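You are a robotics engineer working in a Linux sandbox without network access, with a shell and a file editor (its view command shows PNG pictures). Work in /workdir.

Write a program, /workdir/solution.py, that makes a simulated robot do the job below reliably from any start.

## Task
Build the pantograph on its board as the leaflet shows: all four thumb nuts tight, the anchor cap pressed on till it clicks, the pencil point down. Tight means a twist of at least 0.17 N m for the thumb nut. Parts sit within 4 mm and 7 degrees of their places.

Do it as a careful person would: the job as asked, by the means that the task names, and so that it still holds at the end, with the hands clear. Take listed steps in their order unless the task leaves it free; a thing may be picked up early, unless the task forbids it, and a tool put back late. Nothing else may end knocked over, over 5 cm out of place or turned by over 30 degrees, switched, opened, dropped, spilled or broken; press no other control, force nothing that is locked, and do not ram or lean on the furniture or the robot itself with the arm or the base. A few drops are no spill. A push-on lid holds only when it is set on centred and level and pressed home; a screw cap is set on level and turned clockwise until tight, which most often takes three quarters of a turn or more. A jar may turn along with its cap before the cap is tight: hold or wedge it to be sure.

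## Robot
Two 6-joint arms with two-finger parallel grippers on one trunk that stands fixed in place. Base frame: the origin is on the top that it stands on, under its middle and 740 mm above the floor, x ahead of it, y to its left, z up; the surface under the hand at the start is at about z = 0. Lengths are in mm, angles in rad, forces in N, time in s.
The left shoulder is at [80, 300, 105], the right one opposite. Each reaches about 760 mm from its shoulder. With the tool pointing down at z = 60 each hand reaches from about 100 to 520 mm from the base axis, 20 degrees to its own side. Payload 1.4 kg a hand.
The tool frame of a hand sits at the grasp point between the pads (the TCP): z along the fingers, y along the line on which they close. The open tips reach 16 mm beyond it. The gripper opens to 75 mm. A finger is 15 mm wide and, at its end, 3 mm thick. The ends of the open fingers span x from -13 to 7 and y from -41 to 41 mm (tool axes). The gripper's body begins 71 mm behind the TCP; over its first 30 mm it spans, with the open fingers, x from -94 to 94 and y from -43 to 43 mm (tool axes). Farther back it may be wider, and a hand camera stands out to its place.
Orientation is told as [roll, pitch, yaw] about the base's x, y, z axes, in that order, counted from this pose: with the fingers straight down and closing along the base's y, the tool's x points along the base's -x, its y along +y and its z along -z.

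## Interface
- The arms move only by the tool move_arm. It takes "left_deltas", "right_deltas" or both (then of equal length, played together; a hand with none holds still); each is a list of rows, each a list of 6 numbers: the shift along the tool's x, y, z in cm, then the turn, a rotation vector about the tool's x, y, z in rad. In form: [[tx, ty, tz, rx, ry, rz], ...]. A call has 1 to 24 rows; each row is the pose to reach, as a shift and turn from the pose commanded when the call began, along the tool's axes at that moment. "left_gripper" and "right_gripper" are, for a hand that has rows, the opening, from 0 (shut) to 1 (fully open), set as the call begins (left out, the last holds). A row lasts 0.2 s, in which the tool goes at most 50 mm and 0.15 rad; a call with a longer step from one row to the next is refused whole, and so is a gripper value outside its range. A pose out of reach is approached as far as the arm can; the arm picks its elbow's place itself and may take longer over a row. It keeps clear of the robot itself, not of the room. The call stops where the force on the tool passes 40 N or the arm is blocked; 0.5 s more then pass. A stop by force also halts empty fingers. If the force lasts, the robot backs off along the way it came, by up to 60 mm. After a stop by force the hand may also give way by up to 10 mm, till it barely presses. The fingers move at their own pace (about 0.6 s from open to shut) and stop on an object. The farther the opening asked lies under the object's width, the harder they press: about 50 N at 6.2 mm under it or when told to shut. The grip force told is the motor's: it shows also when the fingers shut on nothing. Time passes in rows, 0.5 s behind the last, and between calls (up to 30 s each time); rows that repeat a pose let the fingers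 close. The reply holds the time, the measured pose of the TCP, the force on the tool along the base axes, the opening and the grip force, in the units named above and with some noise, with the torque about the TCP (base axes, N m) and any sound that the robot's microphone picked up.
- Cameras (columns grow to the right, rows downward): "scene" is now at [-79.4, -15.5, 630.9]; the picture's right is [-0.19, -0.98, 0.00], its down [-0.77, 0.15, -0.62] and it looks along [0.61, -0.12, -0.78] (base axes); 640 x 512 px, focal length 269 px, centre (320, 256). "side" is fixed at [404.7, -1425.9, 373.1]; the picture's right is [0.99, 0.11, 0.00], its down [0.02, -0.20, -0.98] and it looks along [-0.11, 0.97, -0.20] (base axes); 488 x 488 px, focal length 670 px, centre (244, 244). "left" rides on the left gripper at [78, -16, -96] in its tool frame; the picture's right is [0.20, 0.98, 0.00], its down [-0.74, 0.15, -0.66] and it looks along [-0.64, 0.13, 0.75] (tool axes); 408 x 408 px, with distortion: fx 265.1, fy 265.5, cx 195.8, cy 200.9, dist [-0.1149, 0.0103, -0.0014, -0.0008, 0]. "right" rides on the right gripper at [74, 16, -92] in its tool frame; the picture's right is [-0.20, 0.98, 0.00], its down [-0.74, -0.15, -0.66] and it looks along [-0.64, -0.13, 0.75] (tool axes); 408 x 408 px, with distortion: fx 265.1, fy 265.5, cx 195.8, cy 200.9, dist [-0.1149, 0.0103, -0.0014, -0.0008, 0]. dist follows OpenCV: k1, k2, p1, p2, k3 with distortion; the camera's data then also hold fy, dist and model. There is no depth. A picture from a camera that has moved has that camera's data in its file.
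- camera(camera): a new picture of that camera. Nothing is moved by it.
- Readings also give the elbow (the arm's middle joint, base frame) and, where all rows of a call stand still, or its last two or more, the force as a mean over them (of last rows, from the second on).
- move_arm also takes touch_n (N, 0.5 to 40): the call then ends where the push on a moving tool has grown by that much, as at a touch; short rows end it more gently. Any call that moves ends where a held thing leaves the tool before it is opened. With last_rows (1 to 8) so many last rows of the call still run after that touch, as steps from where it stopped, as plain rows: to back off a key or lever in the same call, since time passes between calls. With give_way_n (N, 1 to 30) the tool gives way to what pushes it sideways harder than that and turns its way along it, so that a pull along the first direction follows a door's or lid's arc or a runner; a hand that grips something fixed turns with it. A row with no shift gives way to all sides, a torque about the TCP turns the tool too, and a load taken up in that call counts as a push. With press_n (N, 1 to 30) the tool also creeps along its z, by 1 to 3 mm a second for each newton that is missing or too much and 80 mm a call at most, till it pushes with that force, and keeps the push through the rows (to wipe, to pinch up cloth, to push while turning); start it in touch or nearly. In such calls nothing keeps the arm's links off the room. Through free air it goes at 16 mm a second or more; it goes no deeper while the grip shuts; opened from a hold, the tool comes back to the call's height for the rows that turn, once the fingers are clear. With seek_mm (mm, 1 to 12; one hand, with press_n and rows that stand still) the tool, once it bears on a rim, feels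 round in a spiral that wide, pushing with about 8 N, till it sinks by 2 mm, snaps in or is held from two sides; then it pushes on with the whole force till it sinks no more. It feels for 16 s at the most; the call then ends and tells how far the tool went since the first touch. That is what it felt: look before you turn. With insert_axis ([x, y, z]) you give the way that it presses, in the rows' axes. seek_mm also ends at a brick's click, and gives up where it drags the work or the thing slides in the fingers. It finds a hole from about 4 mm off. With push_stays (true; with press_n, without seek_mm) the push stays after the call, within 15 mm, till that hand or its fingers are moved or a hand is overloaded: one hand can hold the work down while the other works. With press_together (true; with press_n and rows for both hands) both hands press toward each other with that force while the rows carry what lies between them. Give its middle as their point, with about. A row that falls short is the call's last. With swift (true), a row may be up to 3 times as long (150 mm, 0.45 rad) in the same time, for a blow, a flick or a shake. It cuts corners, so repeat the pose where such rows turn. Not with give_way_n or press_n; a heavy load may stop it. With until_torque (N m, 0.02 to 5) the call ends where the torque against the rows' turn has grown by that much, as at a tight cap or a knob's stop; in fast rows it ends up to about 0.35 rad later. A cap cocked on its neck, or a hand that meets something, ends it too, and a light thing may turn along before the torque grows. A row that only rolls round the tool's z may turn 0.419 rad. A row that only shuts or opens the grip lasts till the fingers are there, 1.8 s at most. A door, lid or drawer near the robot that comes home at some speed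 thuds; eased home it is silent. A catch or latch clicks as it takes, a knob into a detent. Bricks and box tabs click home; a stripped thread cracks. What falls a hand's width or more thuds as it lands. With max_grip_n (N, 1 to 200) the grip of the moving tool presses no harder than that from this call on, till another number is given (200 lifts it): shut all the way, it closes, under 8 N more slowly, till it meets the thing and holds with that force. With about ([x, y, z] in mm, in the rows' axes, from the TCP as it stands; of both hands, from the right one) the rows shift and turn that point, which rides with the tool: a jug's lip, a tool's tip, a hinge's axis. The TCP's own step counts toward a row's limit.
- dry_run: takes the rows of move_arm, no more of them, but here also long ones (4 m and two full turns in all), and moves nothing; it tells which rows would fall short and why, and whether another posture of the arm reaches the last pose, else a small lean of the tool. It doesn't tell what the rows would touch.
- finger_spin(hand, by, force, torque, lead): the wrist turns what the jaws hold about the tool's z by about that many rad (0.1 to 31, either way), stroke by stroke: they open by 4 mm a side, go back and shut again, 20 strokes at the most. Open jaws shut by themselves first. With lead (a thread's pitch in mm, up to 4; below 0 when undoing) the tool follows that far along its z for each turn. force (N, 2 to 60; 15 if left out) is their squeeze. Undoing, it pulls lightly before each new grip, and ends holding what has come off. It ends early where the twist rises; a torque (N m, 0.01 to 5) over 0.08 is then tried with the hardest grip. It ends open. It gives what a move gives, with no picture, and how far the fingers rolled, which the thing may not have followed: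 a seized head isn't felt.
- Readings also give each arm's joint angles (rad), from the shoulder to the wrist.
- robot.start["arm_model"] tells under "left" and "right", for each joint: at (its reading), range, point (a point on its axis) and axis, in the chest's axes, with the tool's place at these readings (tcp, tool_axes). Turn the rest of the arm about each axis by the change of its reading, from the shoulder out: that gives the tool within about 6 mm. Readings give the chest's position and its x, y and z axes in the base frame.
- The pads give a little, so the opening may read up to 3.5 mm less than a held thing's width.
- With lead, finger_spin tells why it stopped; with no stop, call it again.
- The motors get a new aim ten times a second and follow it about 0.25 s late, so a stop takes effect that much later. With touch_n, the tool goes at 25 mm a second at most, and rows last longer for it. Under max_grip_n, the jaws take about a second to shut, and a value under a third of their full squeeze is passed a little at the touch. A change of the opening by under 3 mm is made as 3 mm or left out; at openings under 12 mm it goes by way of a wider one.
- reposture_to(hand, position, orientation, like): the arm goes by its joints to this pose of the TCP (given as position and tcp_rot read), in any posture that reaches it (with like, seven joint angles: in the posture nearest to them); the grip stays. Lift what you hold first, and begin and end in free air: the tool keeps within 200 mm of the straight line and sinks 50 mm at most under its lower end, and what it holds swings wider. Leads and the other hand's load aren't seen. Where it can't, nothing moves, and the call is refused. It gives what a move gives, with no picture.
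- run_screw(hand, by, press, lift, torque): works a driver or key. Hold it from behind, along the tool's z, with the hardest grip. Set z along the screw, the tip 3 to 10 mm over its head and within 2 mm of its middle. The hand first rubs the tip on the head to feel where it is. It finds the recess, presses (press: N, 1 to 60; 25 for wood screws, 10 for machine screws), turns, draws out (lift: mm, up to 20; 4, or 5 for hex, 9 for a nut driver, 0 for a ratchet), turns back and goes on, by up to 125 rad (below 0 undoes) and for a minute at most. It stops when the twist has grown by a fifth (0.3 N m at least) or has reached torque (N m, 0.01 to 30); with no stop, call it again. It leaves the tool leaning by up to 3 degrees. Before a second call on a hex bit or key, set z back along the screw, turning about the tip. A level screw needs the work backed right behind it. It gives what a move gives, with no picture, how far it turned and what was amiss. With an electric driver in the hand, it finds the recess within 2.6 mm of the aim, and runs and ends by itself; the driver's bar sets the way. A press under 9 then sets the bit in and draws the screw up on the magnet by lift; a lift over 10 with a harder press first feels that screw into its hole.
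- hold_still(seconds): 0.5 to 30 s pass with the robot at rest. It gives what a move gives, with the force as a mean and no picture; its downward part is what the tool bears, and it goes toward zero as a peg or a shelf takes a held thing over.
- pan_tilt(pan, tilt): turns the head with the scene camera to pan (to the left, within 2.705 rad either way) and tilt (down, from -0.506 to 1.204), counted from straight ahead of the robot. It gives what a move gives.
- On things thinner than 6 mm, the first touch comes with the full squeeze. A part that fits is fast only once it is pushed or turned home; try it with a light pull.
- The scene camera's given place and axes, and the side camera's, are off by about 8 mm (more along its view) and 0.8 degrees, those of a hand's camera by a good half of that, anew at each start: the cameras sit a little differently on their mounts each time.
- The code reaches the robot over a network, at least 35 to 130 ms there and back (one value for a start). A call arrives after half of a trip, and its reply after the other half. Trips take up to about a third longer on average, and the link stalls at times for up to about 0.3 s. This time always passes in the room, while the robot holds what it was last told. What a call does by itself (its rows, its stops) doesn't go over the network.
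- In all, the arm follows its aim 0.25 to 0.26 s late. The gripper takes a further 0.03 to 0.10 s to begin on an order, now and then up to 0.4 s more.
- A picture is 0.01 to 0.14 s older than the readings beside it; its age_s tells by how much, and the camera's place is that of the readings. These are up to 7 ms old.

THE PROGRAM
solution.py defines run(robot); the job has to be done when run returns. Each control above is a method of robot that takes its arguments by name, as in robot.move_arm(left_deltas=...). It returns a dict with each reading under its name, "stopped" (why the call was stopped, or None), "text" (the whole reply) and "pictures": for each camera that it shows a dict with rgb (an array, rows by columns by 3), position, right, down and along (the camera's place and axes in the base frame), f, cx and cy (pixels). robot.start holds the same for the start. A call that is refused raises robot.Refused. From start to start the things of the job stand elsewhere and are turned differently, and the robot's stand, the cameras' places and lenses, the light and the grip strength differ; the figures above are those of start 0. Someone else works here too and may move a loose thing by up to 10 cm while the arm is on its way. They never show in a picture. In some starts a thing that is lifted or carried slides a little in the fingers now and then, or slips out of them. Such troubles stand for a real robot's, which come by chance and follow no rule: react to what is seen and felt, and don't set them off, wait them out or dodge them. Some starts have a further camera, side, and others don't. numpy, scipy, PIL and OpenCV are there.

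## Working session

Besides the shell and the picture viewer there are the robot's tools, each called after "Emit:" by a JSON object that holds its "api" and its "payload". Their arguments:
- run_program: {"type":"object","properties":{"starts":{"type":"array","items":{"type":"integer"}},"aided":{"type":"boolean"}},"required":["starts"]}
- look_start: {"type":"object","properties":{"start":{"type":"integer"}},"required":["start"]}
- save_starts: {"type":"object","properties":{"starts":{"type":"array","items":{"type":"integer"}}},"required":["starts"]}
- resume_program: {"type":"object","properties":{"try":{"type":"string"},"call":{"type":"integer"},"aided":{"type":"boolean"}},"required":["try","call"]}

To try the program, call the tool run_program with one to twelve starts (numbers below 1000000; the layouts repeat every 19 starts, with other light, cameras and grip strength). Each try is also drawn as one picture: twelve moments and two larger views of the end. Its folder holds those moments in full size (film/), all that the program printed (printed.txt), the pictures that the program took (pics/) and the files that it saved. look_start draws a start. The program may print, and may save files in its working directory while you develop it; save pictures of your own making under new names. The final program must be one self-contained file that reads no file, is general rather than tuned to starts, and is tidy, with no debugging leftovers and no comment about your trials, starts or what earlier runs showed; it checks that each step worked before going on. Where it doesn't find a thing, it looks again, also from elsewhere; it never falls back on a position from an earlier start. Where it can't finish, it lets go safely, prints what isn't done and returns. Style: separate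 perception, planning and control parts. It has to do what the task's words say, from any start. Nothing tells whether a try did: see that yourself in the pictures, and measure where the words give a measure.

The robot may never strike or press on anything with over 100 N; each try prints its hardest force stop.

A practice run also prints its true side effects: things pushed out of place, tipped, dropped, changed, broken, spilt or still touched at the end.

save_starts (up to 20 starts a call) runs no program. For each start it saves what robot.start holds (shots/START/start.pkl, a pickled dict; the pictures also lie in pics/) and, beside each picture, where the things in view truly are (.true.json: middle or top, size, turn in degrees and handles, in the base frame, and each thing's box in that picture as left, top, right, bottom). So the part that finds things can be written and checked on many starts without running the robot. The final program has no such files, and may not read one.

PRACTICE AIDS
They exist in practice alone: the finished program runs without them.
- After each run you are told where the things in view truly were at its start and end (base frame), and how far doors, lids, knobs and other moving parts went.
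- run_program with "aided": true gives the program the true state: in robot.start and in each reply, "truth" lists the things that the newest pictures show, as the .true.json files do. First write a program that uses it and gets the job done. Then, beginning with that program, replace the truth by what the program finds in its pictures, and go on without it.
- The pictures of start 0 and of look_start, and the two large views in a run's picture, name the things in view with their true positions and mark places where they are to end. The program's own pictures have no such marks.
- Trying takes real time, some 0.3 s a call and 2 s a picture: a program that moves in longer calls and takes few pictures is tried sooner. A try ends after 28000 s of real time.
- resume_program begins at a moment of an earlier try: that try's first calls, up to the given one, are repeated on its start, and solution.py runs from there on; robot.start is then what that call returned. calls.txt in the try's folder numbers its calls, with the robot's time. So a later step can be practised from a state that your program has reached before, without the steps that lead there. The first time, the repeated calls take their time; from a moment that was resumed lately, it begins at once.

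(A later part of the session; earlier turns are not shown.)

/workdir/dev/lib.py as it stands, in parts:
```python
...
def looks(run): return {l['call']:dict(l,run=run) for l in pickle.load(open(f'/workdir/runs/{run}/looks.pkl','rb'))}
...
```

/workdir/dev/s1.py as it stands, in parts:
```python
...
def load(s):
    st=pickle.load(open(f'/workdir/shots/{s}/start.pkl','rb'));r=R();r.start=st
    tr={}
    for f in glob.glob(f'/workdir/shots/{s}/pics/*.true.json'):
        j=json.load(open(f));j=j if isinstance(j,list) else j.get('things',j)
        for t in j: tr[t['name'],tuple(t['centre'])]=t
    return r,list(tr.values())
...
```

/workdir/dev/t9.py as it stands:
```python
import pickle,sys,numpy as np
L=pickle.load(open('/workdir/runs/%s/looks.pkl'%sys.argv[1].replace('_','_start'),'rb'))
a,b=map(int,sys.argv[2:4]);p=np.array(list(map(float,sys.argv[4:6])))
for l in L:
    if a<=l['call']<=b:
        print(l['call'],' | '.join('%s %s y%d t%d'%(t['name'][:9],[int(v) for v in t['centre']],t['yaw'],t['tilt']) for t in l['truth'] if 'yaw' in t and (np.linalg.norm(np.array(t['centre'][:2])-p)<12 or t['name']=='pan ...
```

```bash
cd /workdir/dev; ./lg 039_65 1073 1135 'guesses' 260 | head -20; ./lg 039_67 1757 1905 'guesses' 260 | head -50;  ./lg 039_70 1424 1490 'guesses' 260 | head -20
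```

```text
1086.2 c653 look 653 r: pivot_board 31 q0.93 d0.6/1
1092.8 c655 look 655 r: pivot_board 22 q0.84 d0.8/2
1092.8 c655 ADOPTED thumb nut true-est [0.2 0.1] low 18.0/18.0 tilt 0/0
1092.8 c655 PLAN thumb nut cost 8.3 take 0.3 direct 8.6 right relay grip [ 0. 0. 19.] lean -0 q [-0.19 0.03 0.58 -0.64 0.01 0.1 ] [ 1.22 0.07 0.6 -0.71 0.02 0.05]
1100.4 c657 look 657 r: thumb_nut 52 q0.72 d0.5/5; pivot_board 45 q0.98 d0.6/1
1100.4 c657 drift 0.0
1100.4 c657 SETBACK the thumb nut is no longer where it was
1106.4 c661 look 661 r: !thumb_nut 51 q0.00 d0.0/0; !thumb_nut 51 q0.00 d0.0/0; !thumb_nut 51 q0.00 d0.0/0; pivot_board 36 q0.90 d1.0/3
1109.0 c663 look 663 r: pivot_board 55 q0.91 d0.3/1
1115.3 c665 look 665 r: pivot_board 43 q0.98 d0.6/1
1115.3 c665 ADOPTED thumb nut true-est [-0. 0.2] low 18.0/18.0 tilt 0/0
1115.3 c665 PLAN thumb nut cost 8.5 take 0.5 direct 9.4 right relay grip [ 0. 0. 19.] lean -0 q [-0.16 0.24 0.34 -0.61 0. -0.27] [ 1.22 0.07 0.6 -0.71 0.02 0.05]
1123.0 c667 look 667 r: thumb_nut 52 q0.75 d0.1/110; pivot_board 41 q0.98 d0.4/1
1123.0 c667 drift 0.1
1125.1 c669 look 669 r: thumb_nut 52 q0.72 d0.2/18; pivot_board 38 q0.97 d0.6/2; thumb_nut 52 q0.77 d0.3/9
1125.1 c669 drift 0.1
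1127.4 c671 look 671 r: pivot_board 33 q0.97 d0.5/2; thumb_nut 52 q0.68 d0.2/12; thumb_nut 52 q0.68 d0.2/12; thumb_nut 52 q0.70 d0.2/26
1127.4 c672 look 672 r: pivot_board 33 q0.97 d0.1/0; thumb_nut 52 q0.68 d0.1/11
1127.4 c672 before grip true-est [0.1 0. ] low 18.0/18.4 tilt 0/0
1129.8 c674 gripped 22.3 54.6
1764.1 c914 look 914 r: pivot_board 28 q0.89 d0.5/1
1770.7 c916 look 916 r: pivot_board 29 q0.97 d0.5/2
1770.7 c916 ADOPTED thumb nut true-est [-0.3 1. ] low 0.0/0.1 tilt 180/180
1770.7 c916 PLAN thumb nut cost 31.6 take 8.0 direct inf right relay grip [-4.69 0. -7.05] lean -138 q [-0.93 0.47 0.46 -0.35 0.55 -0.7 ] [ 1.28 -0.26 0.93 -1.14 0.16 0.23]
1778.9 c918 look 918 r: thumb_nut 42 q0.83 d0.4/162; pivot_board 24 q0.84 d0.3/1
1778.9 c918 drift 0.0
1778.9 c918 SETBACK the thumb nut is no longer where it was
1785.9 c922 look 922 r: !thumb_nut 42 q0.19 d0.5/0; !thumb_nut 42 q0.19 d0.5/0; !thumb_nut 42 q0.09 d5.1/1; pivot_board 32 q0.97 d0.3/1
1792.9 c924 look 924 r: pivot_board 27 q0.89 d0.7/2
1792.9 c924 ADOPTED thumb nut true-est [-0.1 0.6] low 0.0/0.0 tilt 180/180
1792.9 c924 PLAN thumb nut cost 33.6 take 8.3 direct inf right relay grip [-4.69 0. -7.05] lean -138 q [-0.86 0.55 0.34 -0.25 0.48 -0.57] [ 1.35 -0.18 0.87 -1.09 -0.25 -0.52]
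1802.5 c926 look 926 r: thumb_nut 40 q0.88 d0.3/109; pivot_board 20 q0.81 d0.4/1
1802.5 c926 drift 0.0
1802.5 c926 SETBACK the thumb nut is no longer where it was
1809.8 c930 look 930 r: !thumb_nut 42 q0.06 d0.3/4; !thumb_nut 42 q0.06 d0.3/4; !thumb_nut 42 q0.07 d0.7/0; pivot_board 32 q0.97 d0.2/1
1816.8 c932 look 932 r: pivot_board 28 q0.89 d0.5/2
1816.8 c932 ADOPTED thumb nut true-est [-0.1 0.8] low 0.0/0.1 tilt 180/180
1816.8 c932 PLAN thumb nut cost 32.7 take 9.0 direct inf right relay grip [-4.69 0. -7.05] lean -138 q [-0.93 0.46 0.48 -0.36 0.56 -0.71] [ 1.15 -0.21 0.9 -1.13 0.22 0.35]
1826.9 c934 look 934 r: thumb_nut 41 q0.97 d0.3/254; pivot_board 24 q0.83 d0.1/1
1826.9 c934 drift 0.0
1826.9 c934 SETBACK the thumb nut is no longer where it was
1833.9 c938 look 938 r: !thumb_nut 42 q0.23 d0.7/4; !thumb_nut 42 q0.23 d0.7/4; !thumb_nut 42 q0.09 d5.4/1; pivot_board 32 q0.97 d0.2/1
1840.5 c940 look 940 r: pivot_board 28 q0.89 d0.7/2
1840.5 c940 ADOPTED thumb nut true-est [-0.1 0.7] low 0.0/0.1 tilt 180/180
1840.5 c940 PLAN thumb nut cost 30.3 take 3.9 direct inf right relay grip [-7.05 0. -4.56] lean -144 q [-0.96 0.31 0.61 -0.51 0.54 -0.9 ] [ 1.33 -0.08 0.83 -1.32 0.16 0.18]
1850.7 c943 look 943 r: thumb_nut 40 q0.90 d0.3/86; pivot_board 22 q0.87 d0.2/1
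1850.7 c943 drift 0.0
1853.3 c945 look 945 r: !thumb_nut 42 q0.31 d0.9/7; !thumb_nut 42 q0.31 d0.9/7; !thumb_nut 42 q0.31 d1.0/7; pivot_board 23 q0.83 d0.2/1; !thumb_nut 44 q0.28 d1.2/2; !thumb_nut 44 q0.28 d1.2/2; !thumb_nut 45 q0.26 d2.3/8
1853.3 c945 drift 0.0
1853.3 c945 SETBACK the thumb nut is no longer where it was
1860.2 c949 look 949 r: pivot_board 32 q0.97 d0.3/1
1866.9 c951 look 951 r: pivot_board 27 q0.87 d0.8/2
1866.9 c951 ADOPTED thumb nut true-est [-0.1 0.6] low 0.0/0.1 tilt 180/180
1866.9 c951 PLAN thumb nut cost 35.3 take 10.0 direct inf right relay grip [-4.69 0. -7.05] lean -138 q [-1.01 0.35 0.63 -0.5 0.63 -0.89] [ 1.35 -0.18 0.87 -1.09 -0.25 -0.52]
1877.7 c954 look 954 r: thumb_nut 40 q0.94 d0.3/56; pivot_board 27 q0.86 d0.2/1
1877.7 c954 drift 0.0
1880.3 c956 look 956 r: !thumb_nut 42 q0.41 d0.8/7; !thumb_nut 42 q0.41 d0.8/7; !thumb_nut 42 q0.41 d0.9/4; pivot_board 28 q0.86 d0.1/0; !thumb_nut 42 q0.33 d0.8/4; !thumb_nut 42 q0.33 d0.8/4; !thumb_nut 42 q0.31 d1.0/5
1880.3 c956 drift 0.0
1883.2 c958 look 958 r: pivot_board 26 q0.85 d0.1/0; !thumb_nut 44 q0.25 d1.2/15; !thumb_nut 44 q0.25 d1.2/15; !thumb_nut 45 q0.26 d1.5/10
1886.1 c961 look 961 r: pivot_board 26 q0.85 d0.2/1; !thumb_nut 46 q0.22 d1.0/15
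1886.1 c961 before grip true-est [-0.1 0.6] low 0.0/0.1 tilt 180/180
1888.6 c963 gripped 22.0 53.3
1888.6 c963 in hand [ 0.01 0.16 1.31 -10.34 7.6 6.72]
1890.6 c965 look 965 r: pivot_board 32 q0.88 d0.2/1; !thumb_nut 34 q0.20 d1.7/5; !thumb_nut 34 q0.20 d1.7/6; !thumb_nut 34 q0.20 d2.5/36
1890.6 c965 grip check [-0.02 -0. 0.03 0.46 0.04 0.5 ] true-est [1.2 2.9] low 20.0/19.7 tilt 179/180
1902.7 c969 look 969 r: pivot_board 15 q0.81 d1.0/2; board 83 q0.86 d1.5/3; thumb_nut 28 q0.66 d2.7/75; thumb_nut 28 q0.66 d2.7/75; thumb_nut 29 q0.67 d2.1/129
1902.7 c969 grip check [ 2.56 0.04 0.05 41.14 8.69 44.06] true-est [-1.1 -2.3] low 18.0/21.8 tilt 108/109
1438.4 c791 look 791 r: pivot_board 37 q0.82 d0.8/2
1448.1 c794 look 794 r: pivot_board 20 q0.88 d0.4/1
1448.1 c794 ADOPTED thumb nut true-est [0.4 0.2] low 18.0/18.1 tilt 0/0
1448.1 c794 PLAN thumb nut cost 2.9 take 0.7 direct 2.9 right final grip [-1.25 0. 19.59] lean -6 q [-0.08 0.71 -0.38 -0.41 -0.01 0.14] [ 0.89 0.67 -0.43 -0.28 0.07 0.88]
1452.6 c796 look 796 r: thumb_nut 52 q0.83 d0.4/55; pivot_board 25 q0.96 d0.5/1
1452.6 c796 drift 0.0
1452.6 c796 SETBACK the thumb nut is no longer where it was
1459.8 c800 look 800 r: !thumb_nut 51 q0.08 d0.3/3; !thumb_nut 51 q0.08 d0.3/3; !thumb_nut 51 q0.08 d0.5/0; pivot_board 21 q0.90 d0.4/1
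1462.9 c802 look 802 r: pivot_board 41 q0.98 d0.4/1
1474.4 c806 look 806 r: pivot_board 46 q0.98 d0.3/1
1474.4 c806 ADOPTED thumb nut true-est [ 0.4 -1. ] low 18.0/18.0 tilt 0/0
1474.4 c806 PLAN thumb nut cost 3.9 take 1.8 direct 3.9 right final grip [-1.25 0. 19.59] lean -6 q [-0.05 0.5 -0.04 -0.45 -0.13 -1.45] [ 0.88 0.67 -0.43 -0.28 0.07 0.88]
1480.5 c809 look 809 r: thumb_nut 23 q0.81 d0.3/146; pivot_board 42 q0.98 d0.2/0
1480.5 c809 drift 0.1
1482.8 c811 look 811 r: thumb_nut 28 q0.83 d0.1/43; pivot_board 39 q0.97 d0.3/1; thumb_nut 24 q0.57 d0.3/13; thumb_nut 24 q0.57 d0.3/13; thumb_nut 24 q0.61 d0.4/25
1482.8 c811 drift 0.1
1485.2 c813 look 813 r: pivot_board 30 q0.97 d0.2/1; !thumb_nut 19 q0.55 d0.2/35; !thumb_nut 19 q0.55 d0.2/35; thumb_nut 19 q0.65 d0.4/39
1485.2 c814 look 814 r: pivot_board 30 q0.97 d0.0/0; !thumb_nut 19 q0.55 d0.3/31
1485.2 c814 before grip true-est [ 0.3 -0.9] low 18.0/18.1 tilt 0/0
1488.1 c816 gripped 22.2 59.0
```

```bash
cd /workdir/dev; cat o.py; python - <<'E'
import cv2,numpy as np
ims=[cv2.resize(cv2.imread('/workdir/runs/039_start%d/o%04d.jpg'%(s,c)),(600,600),interpolation=cv2.INTER_AREA) for s,c in ((64,254),(65,657),(67,918),(67,945),(70,796),(67,961))]
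cv2.imwrite('/workdir/tmp/s.png',np.vstack([np.hstack(ims[:3]),np.hstack(ims[3:])]))
E
python t9.py 039_65 655 665 283 -344 | cut -c1-150;  python t9.py 039_70 794 806 478 -343 | cut -c1-150
```

```text
# o.py RUN call call ... [RUN call ...] : overlays side by side
import cv2,numpy as np,sys,glob
ims=[];size=int(sys.argv[1]) if sys.argv[1].isdigit() and '_' not in sys.argv[1] else 600
for a in sys.argv[1+sys.argv[1].isdigit():]:
    if '_' in a: run=a if 'start' in a else a.replace('_','_start');continue
    im=cv2.imread(f'/workdir/runs/{run}/o{int(a):04d}.jpg');im=cv2.resize(im,(size,size),interpolation=cv2.INTER_AREA);cv2.putText(im,run+' '+a,(3,15),0,.5,(0,0,255),1);ims.append(im)
c=min(len(ims),1800//size)
while len(ims)%c: ims.append(ims[0]*0)
cv2.imwrite('/workdir/tmp/s.png',np.vstack([np.hstack(ims[k:k+c]) for k in range(0,len(ims),c)]))
655 pantograp [356, 82, 23] y-87 t0 | thumb nut [283, -344, 25] y172 t0
657 pantograp [356, 82, 23] y-87 t0
661 pantograp [356, 82, 23] y-87 t0
663 pantograp [356, 82, 23] y-87 t0
665 pantograp [356, 82, 23] y-87 t0
794 pantograp [338, 83, 23] y-92 t0 | thumb nut [478, -343, 25] y122 t0
796 pantograp [338, 83, 23] y-92 t0
800 pantograp [338, 83, 23] y-92 t0
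802 pantograp [338, 83, 23] y-92 t0
806 pantograp [338, 83, 23] y-92 t0
```

View /workdir/tmp/s.png

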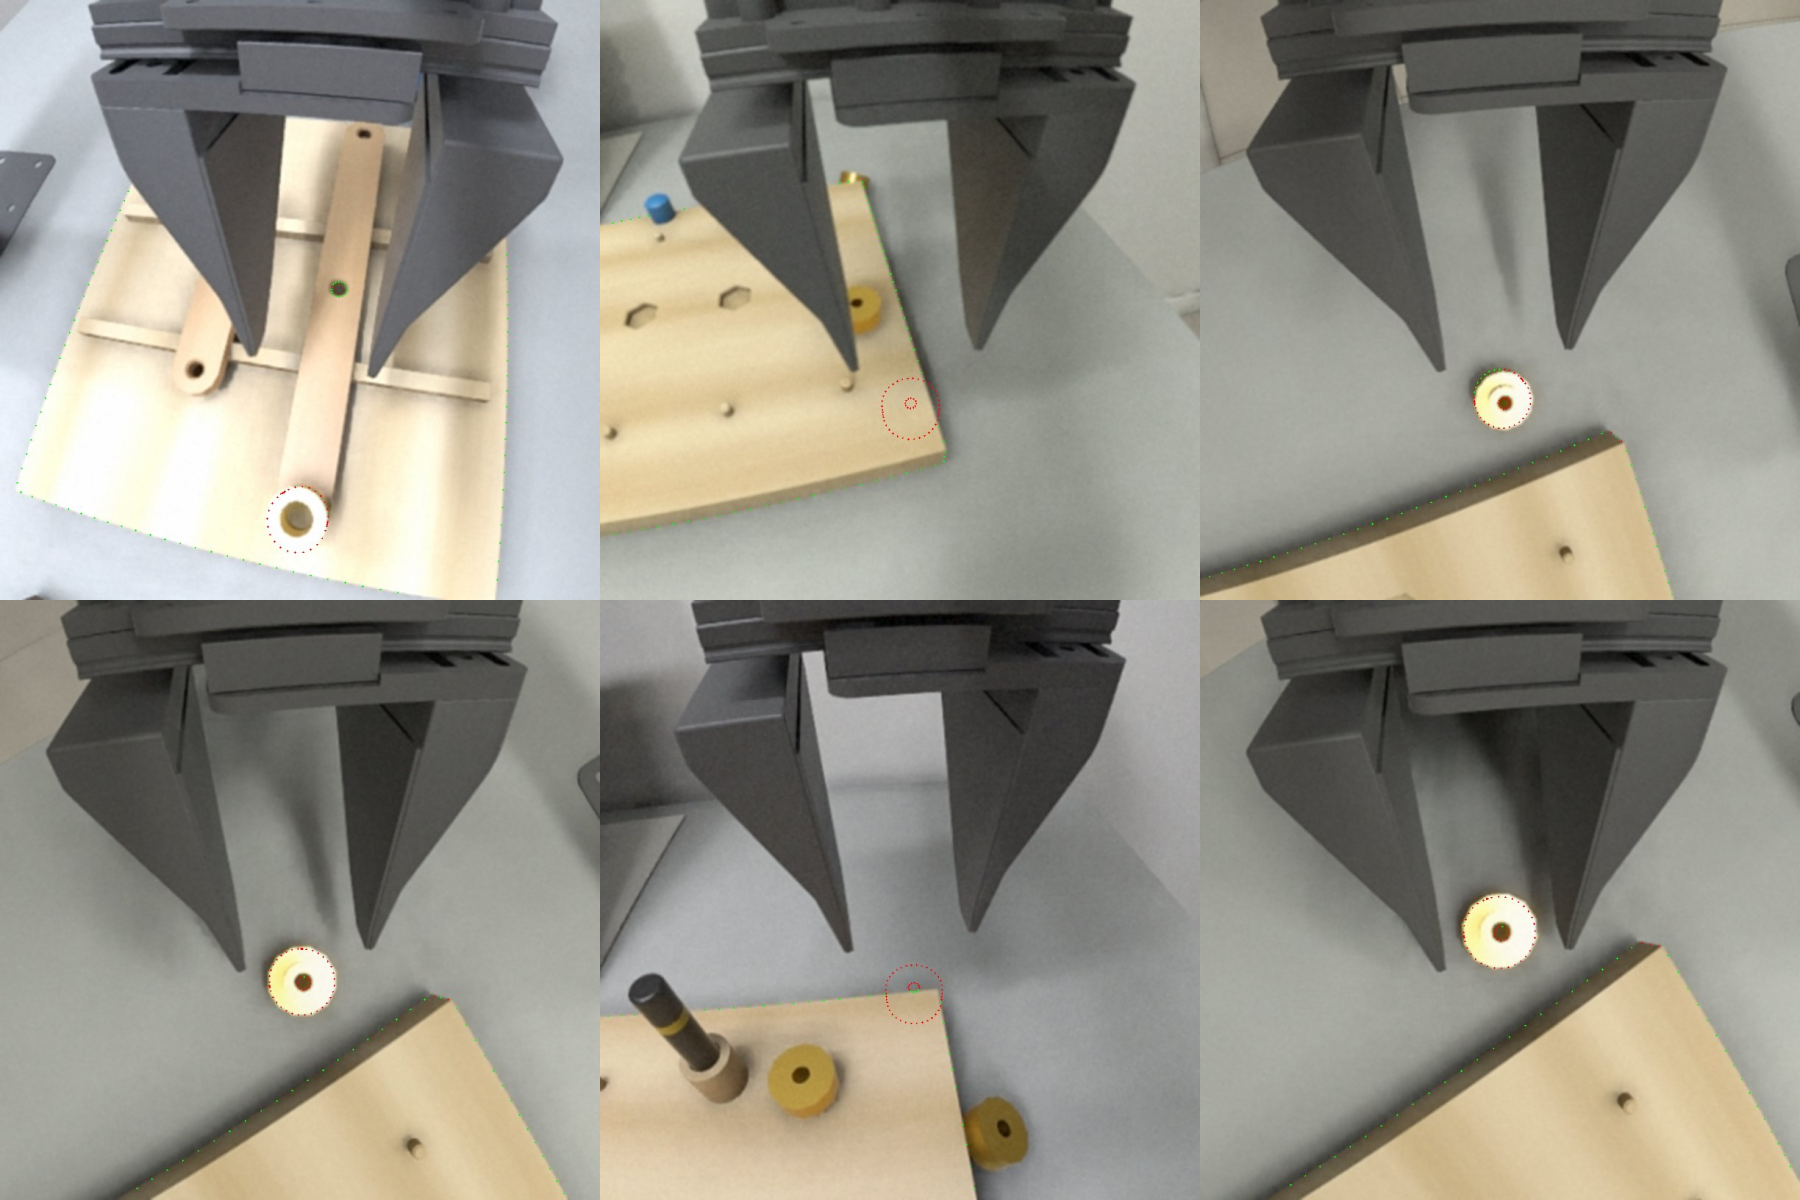

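```bash
cd /workdir; cat src/d_tracking.py
```

```text
# ======================================================================================================
# Perception: fitting a body's outline to a picture
# ======================================================================================================

class View:
    """A picture, with the body of the camera that took it."""

    def __init__(self, world, camera, picture):
        self.world, self.camera = world, camera
        self.info = {key: value for key, value in picture.items() if key != 'rgb'}  # DEV
        self.image = cv2.GaussianBlur(picture['rgb'].astype(np.float32), (0, 0), 0.5) + 10
        self.tones = np.log(self.image) @ TONE_OF_RGB.T.astype(np.float32)
        self.size = np.array(self.image.shape[1::-1])
        self.focal = np.array([picture['f'], picture.get('fy', picture['f'])])
        self.centre = np.array([picture['cx'], picture['cy']])
        self.distortion = np.array(picture.get('dist', np.zeros(5)), float)
        self.slopes = {}
        self.mask_fingers()

    def mask_fingers(self):
        self.hidden = self.cover([body for body in self.world.bodies if body.name in ('finger', 'palm')
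                                  and body.parent is self.camera.parent], 3)

    def project(self, points):
        x, y = np.moveaxis(points[..., :2] / np.maximum(points[..., 2:], 1.0), -1, 0)
        k1, k2, p1, p2, _ = self.distortion
        square = np.minimum(x * x + y * y, 3.0)
        scale = 1 + k1 * square + k2 * square ** 2
        return np.stack([x * scale + 2 * p1 * x * y + p2 * (square + 2 * x * x),
                         y * scale + 2 * p2 * x * y + p1 * (square + 2 * y * y)], -1) * self.focal + self.centre

    def rays(self, pixels):
        flat = cv2.undistortPoints(((pixels - self.centre) / self.focal).reshape(-1, 1, 2), np.eye(3), self.distortion)
        return unit(np.c_[flat[:, 0], np.ones(len(flat))])

    def pose_of(self, body):
        return inverse(self.world.pose(self.camera)) @ self.world.pose(body)

    def placed(self, but=None):
        """The bodies that are known, each with its pose from the camera."""
        return [(body, self.pose_of(body)) for body in self.world.bodies if body.known and body.solids and body is not but]

    def inside(self, pixels, margin=2):
        return ((pixels >= margin) & (pixels <= self.size - 1 - margin)).all(-1)

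    def index(self, pixels):
        """The rows and columns of pixels."""
        return tuple(np.moveaxis(pixels.round().astype(int).clip(0, self.size - 1), -1, 0)[::-1])

    def shows(self, pixels):
        return self.inside(pixels) & ~self.hidden[self.index(pixels)]

    def silhouette(self, placed, margin):
        """The pixels that these (solid, pose) pairs take up."""
        mask = np.zeros(self.image.shape[:2], np.uint8)
        for solid, pose in placed:
            points = carry(pose, np.vstack([solid.vertices, solid.edges[:, 0]]))
            if (points[:, 2] > 10).sum() > 2:
                pixels = self.project(points[points[:, 2] > 10]).clip(-3000, 3000)
                cv2.fillConvexPoly(mask, cv2.convexHull((pixels * 8).round().astype(np.int32)), 1, shift=3)
        return cv2.dilate(mask, cv2.getStructuringElement(cv2.MORPH_ELLIPSE, (2 * margin + 1,) * 2)) > 0

    def cover(self, bodies, margin, materials=range(len(MATERIALS))):
        return self.silhouette([(solid, pose) for body in bodies for pose in [self.pose_of(body)] for solid in body.solids
                                if solid.material in materials], margin)

    def cast(self, rays, placed):
        """For each ray the distance, the solid and the material that it meets first among (body, pose) pairs."""
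        camera = self.world.pose(self.camera)
        depth = camera[2, 3] / np.maximum(-rays @ camera[2, :3], 1e-4)
        hit, material = np.zeros(len(rays), np.int64), np.zeros(len(rays), int)
        for body, pose in placed:
            eye, local = place_of(inverse(pose)), rays @ pose[:3, :3]
            for solid in body.solids:
                offset = solid.middle - eye
                near = np.flatnonzero(offset @ offset - np.maximum(local @ offset, 0) ** 2 < solid.radius ** 2)
                if len(near):
                    rate = local[near] @ solid.planes[:, :3].T
                    reach = -(solid.planes[:, :3] @ eye + solid.planes[:, 3]) / np.where(rate == 0, 1e-12, rate)
                    enter, leave = np.where(rate < 0, reach, 0).max(1), np.where(rate >= 0, reach, np.inf).min(1)
                    first = (enter < leave) & (enter < depth[near])
                    near = near[first]
                    depth[near], hit[near], material[near] = enter[first], id(solid), solid.material
        return depth, hit, material

    def slope(self, scale):
        """The step in tone across each pixel, along the columns and the rows, at this scale."""
        if scale not in self.slopes:
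            soft = cv2.GaussianBlur(self.tones, (0, 0), scale)
            gain = 2.5 * np.hypot(scale, 1.0) / 8
            self.slopes[scale] = np.concatenate([cv2.Sobel(soft, -1, 1, 0), cv2.Sobel(soft, -1, 0, 1)], -1) * gain
        return self.slopes[scale]


class Outline:
    """The points of a body's silhouette that a view should show, each with the change of tone across it.
    With whole, what rides on the body counts as a part of it."""

    def __init__(self, view, body, pose, whole=False):
        self.view, self.own = view, body.name == 'finger'
        eye = place_of(inverse(pose))
        members = [(body, np.eye(4))] + [(other, other.pose) for other in view.world.bodies if whole and other.parent is body]
        solids, frames = zip(*[(solid, frame) for member, frame in members for solid in member.solids if solid.weight])
        edges = np.vstack([solid.edges @ frame[:3, :3].T + np.outer([1, 0, 0, 0], place_of(frame))
                           for solid, frame in zip(solids, frames)])
        owner = np.repeat(np.arange(len(solids)), [len(solid.edges) for solid in solids])
        facing = np.einsum('nfk,nk->nf', edges[:, 2:], eye - edges[:, 0]) > 0
        spots = carry(pose, edges[:, 0])
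        keep = (facing[:, 0] != facing[:, 1]) & (spots[:, 2] > 25) & view.inside(view.project(spots), -25)
        edges, owner = edges[keep], owner[keep]
        self.points, self.tangents, self.outward = edges[:, 0], edges[:, 1], edges[:, 2] + edges[:, 3]
        self.weights, self.contrast = np.zeros(0), np.zeros((0, 3))
        if not len(edges):
            return
        pixels, normals = self.trace(pose)
        placed = [(other, pose @ inverse(view.pose_of(body)) @ view.pose_of(other) if other is body or other.rides_on(body)
                   else view.pose_of(other)) for other in view.world.bodies if other.known and other.solids]
        probes = pixels + np.array([-0.6, 0.6, 3.0, -2.2])[:, None, None] * normals
        depth, hit, material = (part.reshape(4, -1) for part in view.cast(view.rays(probes), placed))
        distance = np.linalg.norm(self.points - eye, axis=1)
        flat = np.array([solid.flat for solid in solids])[owner]
        step = TONE_TABLE[material[0]] - TONE_TABLE[material[1]]
        if self.own:
            step[:] = TONES['gripper']
        strength = (step ** 2) @ TONE_TRUST
        contrast = (step * TONE_TRUST) / np.maximum(strength, 0.02)[:, None]
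        stray = np.maximum(*[np.abs(((TONE_TABLE[material[far]] - TONE_TABLE[material[near]]) * contrast).sum(1))
                             for near, far in ((1, 2), (0, 3))])
        keep = ((hit[0] == np.array([id(solid) for solid in solids])[owner]) & (material[0] != material[1])
                & (depth[1] > distance * 0.985) & (stray < 0.45) & (strength > 0.02))
        resting = ~flat & (depth[1] < distance + 1.5)
        weights = np.array([solid.weight for solid in solids])[owner] * np.where(resting | (stray > 0), 0.3, 1.0)
        self.points, self.tangents, self.outward = self.points[keep], self.tangents[keep], self.outward[keep]
        self.weights, self.contrast = weights[keep], contrast[keep]
        self.dev = [solids[k] for k in owner[keep]], resting[keep]  # DEV

    def trace(self, pose):
        """Where the points fall in the picture, and the outward normals there."""
        project = self.view.project
        pixels = project(carry(pose, self.points))
        normals = unit(project(carry(pose, self.points + 0.1 * self.tangents)) - pixels)[:, ::-1] * [1, -1]
        out = project(carry(pose, self.points + 0.1 * self.outward)) - pixels
        return pixels, normals * np.where((normals * out).sum(1) < 0, -1, 1)[:, None]

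    def motion(self, pose):
        """How a twist of the body moves the points in the picture (n x 2 x 6)."""
        project = self.view.project
        pixels = project(carry(pose, self.points))
        along = np.stack([project(carry(pose, self.points + 0.1 * axis)) - pixels for axis in (X, Y, Z)], -1) / 0.1
        return np.concatenate([along, np.cross(self.points[:, None], along)], -1)

    def visible(self, pixels):
        return self.view.inside(pixels) if self.own else self.view.shows(pixels)

    def search(self, pose, covariance, random):
        """The pose within the covariance at which the outline meets the picture's edges best, by sampling."""
        subset = random.permutation(len(self.points))[:90]
        values, vectors = np.linalg.eigh(covariance)
        root = vectors * np.sqrt(np.maximum(values, 0))
        pixels, normals = (part[subset] for part in self.trace(pose))
        motion = self.motion(pose)[subset] @ root
        wanted = -(normals[:, :, None] * self.contrast[subset, None]).reshape(-1, 6).astype(np.float32)
        reach = np.sqrt(np.mean(np.sum(motion ** 2, (1, 2))))
        if reach < 1.5:
            return pose
        rates, axes = np.linalg.eigh(np.einsum('nij,nik->jk', motion, motion) / len(subset))
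        draws = np.vstack([np.zeros(6), random.normal(size=(int(np.clip(reach * 120, 300, 3000)), 6))])
        for scale in [scale for scale in (4, 2) if reach > 2.5 * scale] + [1, 1]:
            moved = pixels + np.einsum('nij,kj->kni', motion, draws)
            response = np.einsum('kni,ni->kn', self.view.slope(scale)[self.view.index(moved)], wanted).clip(-0.3, 0.8)
            score = np.where(self.visible(moved), response, 0.15) @ self.weights[subset] / self.weights[subset].sum()
            best = draws[np.argsort(0.008 * (draws ** 2).sum(1) - score)[:15]]
            jitter = axes * np.minimum(0.5, 0.8 * scale / np.sqrt(np.maximum(rates, 1e-9)))
            draws = np.vstack([best, np.repeat(best, 50, 0) + random.normal(size=(750, 6)) @ jitter.T])
        return pose @ pose_of(root @ best[0])

    def measure(self, pose, reach):
        """For each point whether it is in view, whether an edge lies within reach, and how far outward."""
        pixels, normals = self.trace(pose)
        steps = np.arange(-reach - 2, reach + 2.01, 0.5)
        lines = pixels[:, None] + steps[:, None] * normals[:, None]
        seen = self.visible(pixels[:, None] + np.array([-2, 0, 2])[:, None] * normals[:, None]).all(1)
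        profile = np.mean([cv2.remap(self.view.image, (lines + side * normals[:, None, ::-1] * [1, -1]).astype(np.float32),
                                     None, cv2.INTER_LINEAR, borderMode=cv2.BORDER_REPLICATE) for side in (-0.8, 0, 0.8)], 0)
        channels = self.contrast @ TONE_OF_RGB
        inner, outer, steps = profile[:, :-6], profile[:, 6:], steps[3:-3]
        response = np.einsum('nsk,nk->ns', np.log(inner / outer), channels)
        peak = np.argmax(np.minimum(response, 1.5) * (1 - 0.35 * (steps / reach) ** 2) + 0.05 * response, 1)
        index = np.arange(len(peak))
        level = (inner + outer)[index, peak]
        linear = np.einsum('nsk,nk->ns', (profile[:, 1:-5] - profile[:, 5:-1]) / level[:, None], channels)
        close = np.abs(np.arange(len(steps)) - peak[:, None]) <= 2
        top = np.argmax(np.where(close, linear, -np.inf), 1).clip(1, len(steps) - 2)
        before, at, after = (linear[index, top + k] for k in (-1, 0, 1))
        offset = steps[top] + 0.25 * np.clip((before - after) / np.minimum(before - 2 * at + after, -1e-6), -2, 2)
        return seen, seen & (response[index, peak] > 0.22) & (at >= np.maximum(before, after)), offset, normals

    def fit(self, pose, prior, covariance, reaches):
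        """Draws the outline onto the edges; gives the Fit."""
        stiffness = np.zeros((7, 7))
        stiffness[:6, :6] = np.linalg.inv(covariance + spread(*[1e-2] * 3, *[1e-4] * 3))
        stiffness[6, 6] = 1 / 0.25 ** 2
        for reach in reaches:
            seen, found, offset, normals = self.measure(pose, reach)
            rows = np.c_[np.einsum('ni,nij->nj', normals, self.motion(pose)), np.ones(len(offset))]
            weights = self.weights * found / max(1.0, (self.weights * found).sum() / 40)
            pull, step = np.r_[twist_of(inverse(pose) @ prior), 0], np.zeros(7)
            for scale in (reach / 2, reach / 3, reach / 4, reach / 4):
                trust = weights / (1 + ((offset - rows @ step) / scale) ** 2) / (0.15 * reach + 0.1) ** 2
                normal, slope = rows.T @ (rows * trust[:, None]), rows.T @ (trust * offset)
                step = np.linalg.solve(normal + stiffness, slope + stiffness @ pull)
            pose = pose @ pose_of(step[:6])
        good = found & (np.abs(offset - rows @ step) < 0.9)
        share = normal[:6, 6] / (normal[6, 6] + stiffness[6, 6])
        information = normal[:6, :6] - np.outer(share, normal[6, :6])
        rest = slope[:6] - share * slope[6] - information @ step[:6]
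        free = np.linalg.solve(information + spread(*[0.5] * 3, *[20] * 3), rest)
        return Fit(pose, pose @ pose_of(free), information, self.weights @ good, self.weights @ seen)


class Fit:
    """pose heeds the prior, seen only the picture. support and expected are weighted counts of outline points."""

    def __init__(self, pose, seen=None, information=None, support=0.0, expected=0.0):
        self.pose, self.seen, self.information, self.support, self.expected = pose, seen, information, support, expected
        self.quality = support / (expected + 1)
        self.good = support > 8 and self.quality > 0.55


RANDOM = np.random.default_rng(0)


def track(view, body, pose, covariance, whole=False):
    """Fits the body to the picture from a pose in the camera's frame and that pose's covariance."""
    outline = Outline(view, body, pose, whole)
    if len(outline.points) < 6:
        return Fit(pose)
    fit = outline.fit(outline.search(pose, covariance, RANDOM), pose, covariance, (4, 3))
    outline = Outline(view, body, fit.pose, whole)
    return outline.fit(fit.pose, pose, covariance, (3, 2, 2)) if len(outline.points) >= 6 else Fit(pose)
```

```bash
cd /workdir/dev; ./lg 039_73 346 1140 'look|offset|line up|grip check|CHECK' 250 | awk '!/found/ || /short/' | head -70; python - <<'E'
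import pickle,numpy as np
L=pickle.load(open('/workdir/runs/039_start73/looks.pkl','rb'))
last=None
for l in L:
    v=sorted((t['name'][:6],[int(x) for x in t['centre']],int(t['yaw']),t['tilt']) for t in l['truth'] or [] if t['name'] in('short bar','socket bar','bar board'))
    if v!=last and l['call']>190 and l['call']<560: print(l['call'],v)
    last=v
E
```

```text
 346.1 c225 SEATED plain long bar [-0.03 -0.31 -0.04 2.76 3.58 -2.28] true-est [-0.4 0.9] low 29.0/28.6 tilt 0/0
 346.1 c225 DONE plain long bar from the anchor to the top place 0
 377.1 c234 guesses 2 [1. 1. 1. 1.] 0.95 S0 z25 [((0.91), 0.87)] | 0.81 u5 z19 [((0.84), 0.78)]
 382.9 c236 guesses 2 [2. 2. 2. 2.] 0.98 S0 z26 [((0.91), 0.87), ((0.97), 0.95)] | 0.88 u4 z25 [((0.84), 0.78), ((0.97), 0.95)]
 382.9 c236 ADOPTED short bar true-est [0.4 1.6] low 26.0/26.0 tilt 0/0
 382.9 c236 PUSH short bar cost 8.5 left width 12.0 from [175.9 313.45 30.03] tip [-11.62 66.81 31.97] z [-0.4 -0.05 -0.91] by [ 27.42 -157.63 0. ]
 478.0 c271 guesses 2 [1. 1. 1. 1.] 1.00 S0 z26 [((0.97), 0.92)] | 0.94 u1 z26 [((0.97), 0.92)]
 484.0 c273 guesses 2 [2. 2. 2. 2.] 0.99 S0 z25 [((0.97), 0.92), ((0.97), 0.87)] | 0.93 u2 z25 [((0.97), 0.92), ((0.97), 0.86)]
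 484.0 c273 ADOPTED short bar true-est [1.5 2.7] low 26.0/26.0 tilt 0/0
 484.0 c273 PUSH short bar cost 6.5 left width 12.0 from [178.94 275.94 30.04] tip [ 9.11 68.17 31.98] z [-0.2 0.04 -0.98] by [ -14.26 -159.36 0. ]
 573.6 c305 guesses 0 [] 
 581.1 c308 guesses 0 [] 
 600.8 c314 found short bar 0.88 (([181.32, 223.61, 18. ]), (0.0))
 627.0 c320 guesses 0 [] 
 634.4 c323 guesses 0 [] 
 686.6 c337 guesses 0 [] 
 694.1 c340 guesses 0 [] 
 755.2 c356 guesses 0 [] 
 762.6 c359 guesses 0 [] 
 856.6 c395 SETBACK the short bar is not found
 869.5 c400 guesses 2 [1. 1. 1. 1.] 0.95 S0 z26 [((0.88), 0.89)] | 0.90 u3 z28 [((0.91), 0.9)]
 878.9 c403 guesses 2 [2. 2. 2. 2.] 0.95 S0 z26 [((0.88), 0.89), ((0.88), 0.9)] | 0.90 u1 z26 [((0.91), 0.9), ((0.88), 0.9)]
 878.9 c403 ADOPTED short bar true-est [0.1 0.2] low 26.0/26.0 tilt 0/0
 878.9 c403 found short bar 0.70 (([180.1 , 222.38, 18. ]), (0.0))
 878.9 c403 PLAN short bar cost 2.1 take 1.3 direct 2.1 left final grip [ 0. 0. 14.] lean -0 q [ 0.28 -0.3 0.84 -0.52 -0. 1.28] [-1.02 0.73 -0.43 -0.29 -0.01 0.27]
 889.7 c406 drift 0.5
 892.1 c408 drift 0.5
 895.7 c412 before grip true-est [-0.2 0.8] low 26.0/25.7 tilt 0/0
 898.0 c414 gripped 21.1 56.8
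 898.0 c414 in hand [ 0.04 -0.28 0.09 -1.24 -2.98 -0.58]
 931.7 c444 sunk 1.5
 936.1 c449 SEATED short bar [-0.05 -0.41 -0.12 1.8 3.39 -2.12] true-est [-0.3 0.8] low 29.0/28.7 tilt 0/0
 936.1 c449 DONE short bar from the tracer to the right place 1
 941.2 c451 guesses 4 [1. 1. 0. 0.] 0.94 S0 z26 [((0.91), 0.84)] | 0.88 u2 z25 [((0.91), 0.85)] | 0.27 S0 z25 [((0.49), -0.07)] | 0.24 u8 z12 [((0.58), -0.1)]
 948.0 c453 guesses 4 [2. 1. 1. 0.] 0.97 S0 z25 [((0.91), 0.84), ((0.97), 0.93)] | 0.91 u2 z25 [((0.91), 0.85), ((0.97), 0.92)] | 0.24 S0 z25 [((0.49), -0.07), ((0.38), -0.08)] | 0.19 u8 z12 [((0.58), -0.1), ((0.38), -0.1)]
 951.1 c455 guesses 4 [2. 2. 1. 1.] 0.95 S0 z25 [((0.91), 0.84), ((0.97), 0.93), ((0.85), 0.85)] | 0.90 u2 z25 [((0.91), 0.85), ((0.97), 0.92), ((0.91), 0.85)] | 0.41 S1 z25 [((0.49), -0.07), ((0.38), -0.08), ((0.59), 0.81)] | 0.38 u8 z12 [((0.58), -
 951.1 c455 ADOPTED socket bar true-est [0.4 0.4] low 26.0/25.9 tilt 0/0
 951.1 c455 PLAN socket bar cost 3.2 take 1.8 direct 3.2 left final grip [53.07 0. 14.97] lean -10 q [ 0.09 -0.07 0.71 -0.58 -0.17 1.41] [-0.97 0.71 -0.39 -0.35 -0.18 1.8 ]
 959.5 c458 drift 0.5
 961.8 c460 drift 0.5
 964.2 c463 before grip true-est [-0. 0.2] low 26.0/25.7 tilt 0/0
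 966.8 c465 gripped 21.1 56.9
 966.8 c465 in hand [ 0.97 -0.32 -0.43 2.08 -0.38 9.69]
 971.1 c468 STOPPED stopped in row 5 (left hand): the held thing left the tool; the commanded pose is now the measured one
 971.1 c468 SETBACK the left arm was stopped: stopped in row 5 (left hand): the held thing left the tool; the commanded pose is no
 991.0 c478 guesses 4 [1. 0. 1. 0.] 1.01 S0 z26 [((0.97), 0.93)] | 0.95 u1 z26 [((0.97), 0.93)] | 0.22 S0 z26 [((0.38), -0.06)] | 0.15 u2 z22 [((0.38), -0.07)]
 997.6 c480 guesses 4 [2. 1. 1. 0.] 0.99 S0 z25 [((0.97), 0.93), ((0.98), 0.85)] | 0.93 u2 z24 [((0.97), 0.93), ((0.98), 0.85)] | 0.24 S0 z25 [((0.38), -0.06), ((0.47), -0.08)] | 0.18 u7 z13 [((0.38), -0.07), ((0.52), -0.1)]
1000.8 c482 guesses 4 [3. 2. 2. 1.] 0.98 S0 z25 [((0.97), 0.93), ((0.98), 0.85), ((0.98), 0.81)] | 0.92 u1 z25 [((0.97), 0.93), ((0.98), 0.85), ((0.98), 0.81)] | 0.22 S1 z23 [((0.38), -0.06), ((0.47), -0.08), ((0.38), -0.12)] | 0.18 u7 z12 [((0.38), 
1000.8 c482 ADOPTED socket bar true-est [0.1 0.9] low 26.0/25.8 tilt 0/0
1000.8 c482 PLAN socket bar cost 4.0 take 2.7 direct 4.0 left final grip [ 0. 0. 17.5] lean -0 q [ 0.17 -0.09 0.67 -0.56 -0. 1.31] [-0.92 0.7 -0.41 -0.26 -0.01 1.74]
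1005.3 c484 drift 0.1
1007.4 c486 drift 0.1
1009.7 c489 before grip true-est [0.1 1. ] low 26.0/25.5 tilt 0/0
1012.1 c491 gripped 21.2 57.2
1012.1 c491 in hand [-0.12 0.23 -0.86 3.01 -2.73 0.96]
1038.3 c517 sunk 1.5
1042.8 c522 SEATED socket bar [ 0.45 0.66 -0.07 -1.93 -0.9 -1.49] true-est [0.5 0.7] low 37.0/36.8 tilt 0/0
1042.8 c522 DONE socket bar from the top to the pencil place 1
1079.1 c532 guesses 0 [] 
1085.3 c534 guesses 0 [] 
1104.4 c540 found short bar 0.79 (([181.32, 223.61, 18. ]), (0.0))
1129.8 c546 guesses 0 [] 
1137.3 c549 guesses 0 [] 
249 [('bar bo', [256, 305, 13], -94, 0), ('short ', [174, 285, 30], -103, 0), ('short ', [228, 307, 30], -94, 0), ('socket', [284, 302, 37], -94, 0)]
251 [('bar bo', [256, 305, 13], -94, 0), ('short ', [175, 283, 30], -105, 8), ('short ', [228, 307, 30], -94, 0), ('socket', [284, 302, 37], -94, 0)]
256 [('bar bo', [256, 304, 13], -94, 0), ('short ', [175, 282, 30], -105, 0), ('short ', [228, 307, 30], -94, 0), ('socket', [284, 302, 37], -94, 0)]
258 [('bar bo', [256, 304, 13], -94, 0), ('short ', [177, 274, 30], -105, 2), ('short ', [228, 307, 30], -94, 0), ('socket', [284, 302, 37], -94, 0)]
263 [('bar bo', [256, 304, 13], -94, 0), ('short ', [177, 274, 30], -105, 0), ('short ', [228, 307, 30], -94, 0), ('socket', [284, 302, 37], -94, 0)]
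285 [('bar bo', [256, 304, 13], -94, 0), ('short ', [172, 247, 28], -112, 6), ('short ', [228, 307, 30], -94, 0), ('socket', [284, 302, 37], -94, 0)]
287 [('bar bo', [256, 304, 13], -94, 0), ('short ', [174, 232, 26], -123, 6), ('short ', [228, 306, 30], -94, 0), ('socket', [284, 302, 37], -94, 0)]
290 [('bar bo', [256, 304, 13], -94, 0), ('short ', [179, 221, 22], -129, 0), ('short ', [230, 306, 30], -91, 0), ('socket', [284, 302, 37], -94, 0)]
314 [('short ', [179, 221, 22], -129, 0), ('short ', [230, 306, 30], -91, 0), ('socket', [284, 302, 37], -94, 0)]
320 [('bar bo', [256, 304, 13], -94, 0), ('short ', [179, 221, 22], -129, 0), ('short ', [230, 306, 30], -91, 0), ('socket', [284, 302, 37], -94, 0)]
371 [('short ', [179, 221, 22], -129, 0), ('short ', [230, 306, 30], -91, 0), ('socket', [284, 302, 37], -94, 0)]
400 [('bar bo', [256, 304, 13], -94, 0), ('short ', [179, 221, 22], -129, 0), ('short ', [230, 306, 30], -91, 0), ('socket', [284, 302, 37], -94, 0)]
416 [('bar bo', [256, 304, 13], -94, 0), ('short ', [179, 221, 22], -129, 0), ('short ', [230, 306, 49], -91, 0), ('socket', [284, 302, 37], -94, 0)]
419 [('short ', [179, 221, 22], -129, 0), ('short ', [262, -50, 81], 138, 0), ('socket', [284, 302, 37], -94, 0)]
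421 [('short ', [179, 221, 22], -129, 0), ('short ', [262, -50, 62], 137, 0), ('socket', [284, 302, 37], -94, 0)]
425 [('short ', [179, 221, 22], -129, 0), ('short ', [258, -54, 61], 137, 1), ('socket', [284, 302, 37], -94, 0)]
428 [('short ', [179, 221, 22], -129, 0), ('short ', [263, -49, 61], 138, 1), ('socket', [284, 302, 37], -94, 0)]
432 [('short ', [179, 221, 22], -129, 0), ('short ', [260, -50, 64], 137, 1), ('socket', [284, 302, 37], -94, 0)]
435 [('short ', [179, 221, 22], -129, 0), ('short ', [259, -52, 63], 137, 2), ('socket', [284, 302, 37], -94, 0)]
437 [('short ', [179, 221, 22], -129, 0), ('short ', [259, -51, 63], 137, 2), ('socket', [284, 302, 37], -94, 0)]
439 [('short ', [179, 221, 22], -129, 0), ('short ', [259, -50, 53], 137, 1), ('socket', [284, 302, 37], -94, 0)]
441 [('short ', [179, 221, 22], -129, 0), ('short ', [258, -50, 37], 137, 1), ('socket', [284, 302, 37], -94, 0)]
443 [('short ', [179, 221, 22], -129, 0), ('short ', [258, -50, 33], 137, 1), ('socket', [284, 302, 37], -94, 0)]
449 [('short ', [179, 221, 22], -129, 0), ('short ', [258, -50, 33], 137, 0), ('socket', [284, 302, 37], -94, 0)]
451 [('bar bo', [256, 304, 13], -94, 0), ('short ', [179, 221, 22], -129, 0), ('short ', [258, -50, 33], 137, 0), ('socket', [284, 302, 37], -94, 0)]
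467 [('bar bo', [256, 304, 13], -94, 0), ('short ', [179, 221, 22], -129, 0), ('short ', [258, -50, 33], 137, 0), ('socket', [284, 302, 55], -94, 0)]
475 [('short ', [179, 221, 22], -129, 0), ('short ', [258, -50, 33], 137, 0), ('socket', [282, 298, 37], -95, 0)]
478 [('bar bo', [256, 304, 13], -94, 0), ('short ', [179, 221, 22], -129, 0), ('short ', [258, -50, 33], 137, 0), ('socket', [282, 298, 37], -95, 0)]
493 [('bar bo', [256, 304, 13], -94, 0), ('short ', [179, 221, 22], -129, 0), ('short ', [258, -50, 33], 137, 0), ('socket', [282, 298, 56], -95, 0)]
495 [('short ', [179, 221, 22], -129, 0), ('short ', [258, -50, 33], 137, 0), ('socket', [293, -80, 86], -133, 1)]
497 [('short ', [179, 221, 22], -129, 0), ('short ', [258, -50, 33], 137, 0), ('socket', [296, -80, 70], -133, 1)]
501 [('short ', [179, 221, 22], -129, 0), ('short ', [258, -50, 33], 137, 0), ('socket', [293, -82, 70], -133, 0)]
504 [('short ', [179, 221, 22], -129, 0), ('short ', [258, -50, 33], 137, 0), ('socket', [294, -82, 70], -133, 0)]
508 [('short ', [179, 221, 22], -129, 0), ('short ', [258, -50, 33], 137, 0), ('socket', [295, -82, 70], -133, 1)]
514 [('short ', [179, 221, 22], -129, 0), ('short ', [258, -50, 33], 138, 0), ('socket', [294, -81, 60], -133, 1)]
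516 [('short ', [179, 221, 22], -129, 0), ('short ', [258, -50, 33], 138, 0), ('socket', [294, -83, 48], -133, 0)]
518 [('short ', [179, 221, 22], -129, 0), ('short ', [259, -50, 33], 138, 0), ('socket', [294, -83, 48], -133, 0)]
522 [('short ', [179, 221, 22], -129, 0), ('short ', [258, -50, 33], 138, 0), ('socket', [294, -83, 48], -133, 0)]
532 [('bar bo', [256, 304, 13], -94, 0), ('short ', [179, 221, 22], -129, 0), ('short ', [258, -50, 33], 138, 0), ('socket', [294, -83, 48], -133, 0)]
540 [('short ', [179, 221, 22], -129, 0), ('short ', [258, -50, 33], 138, 0), ('socket', [294, -83, 48], -133, 0)]
546 [('bar bo', [256, 304, 13], -94, 0), ('short ', [179, 221, 22], -129, 0), ('short ', [258, -50, 33], 138, 0), ('socket', [294, -83, 48], -133, 0)]
```

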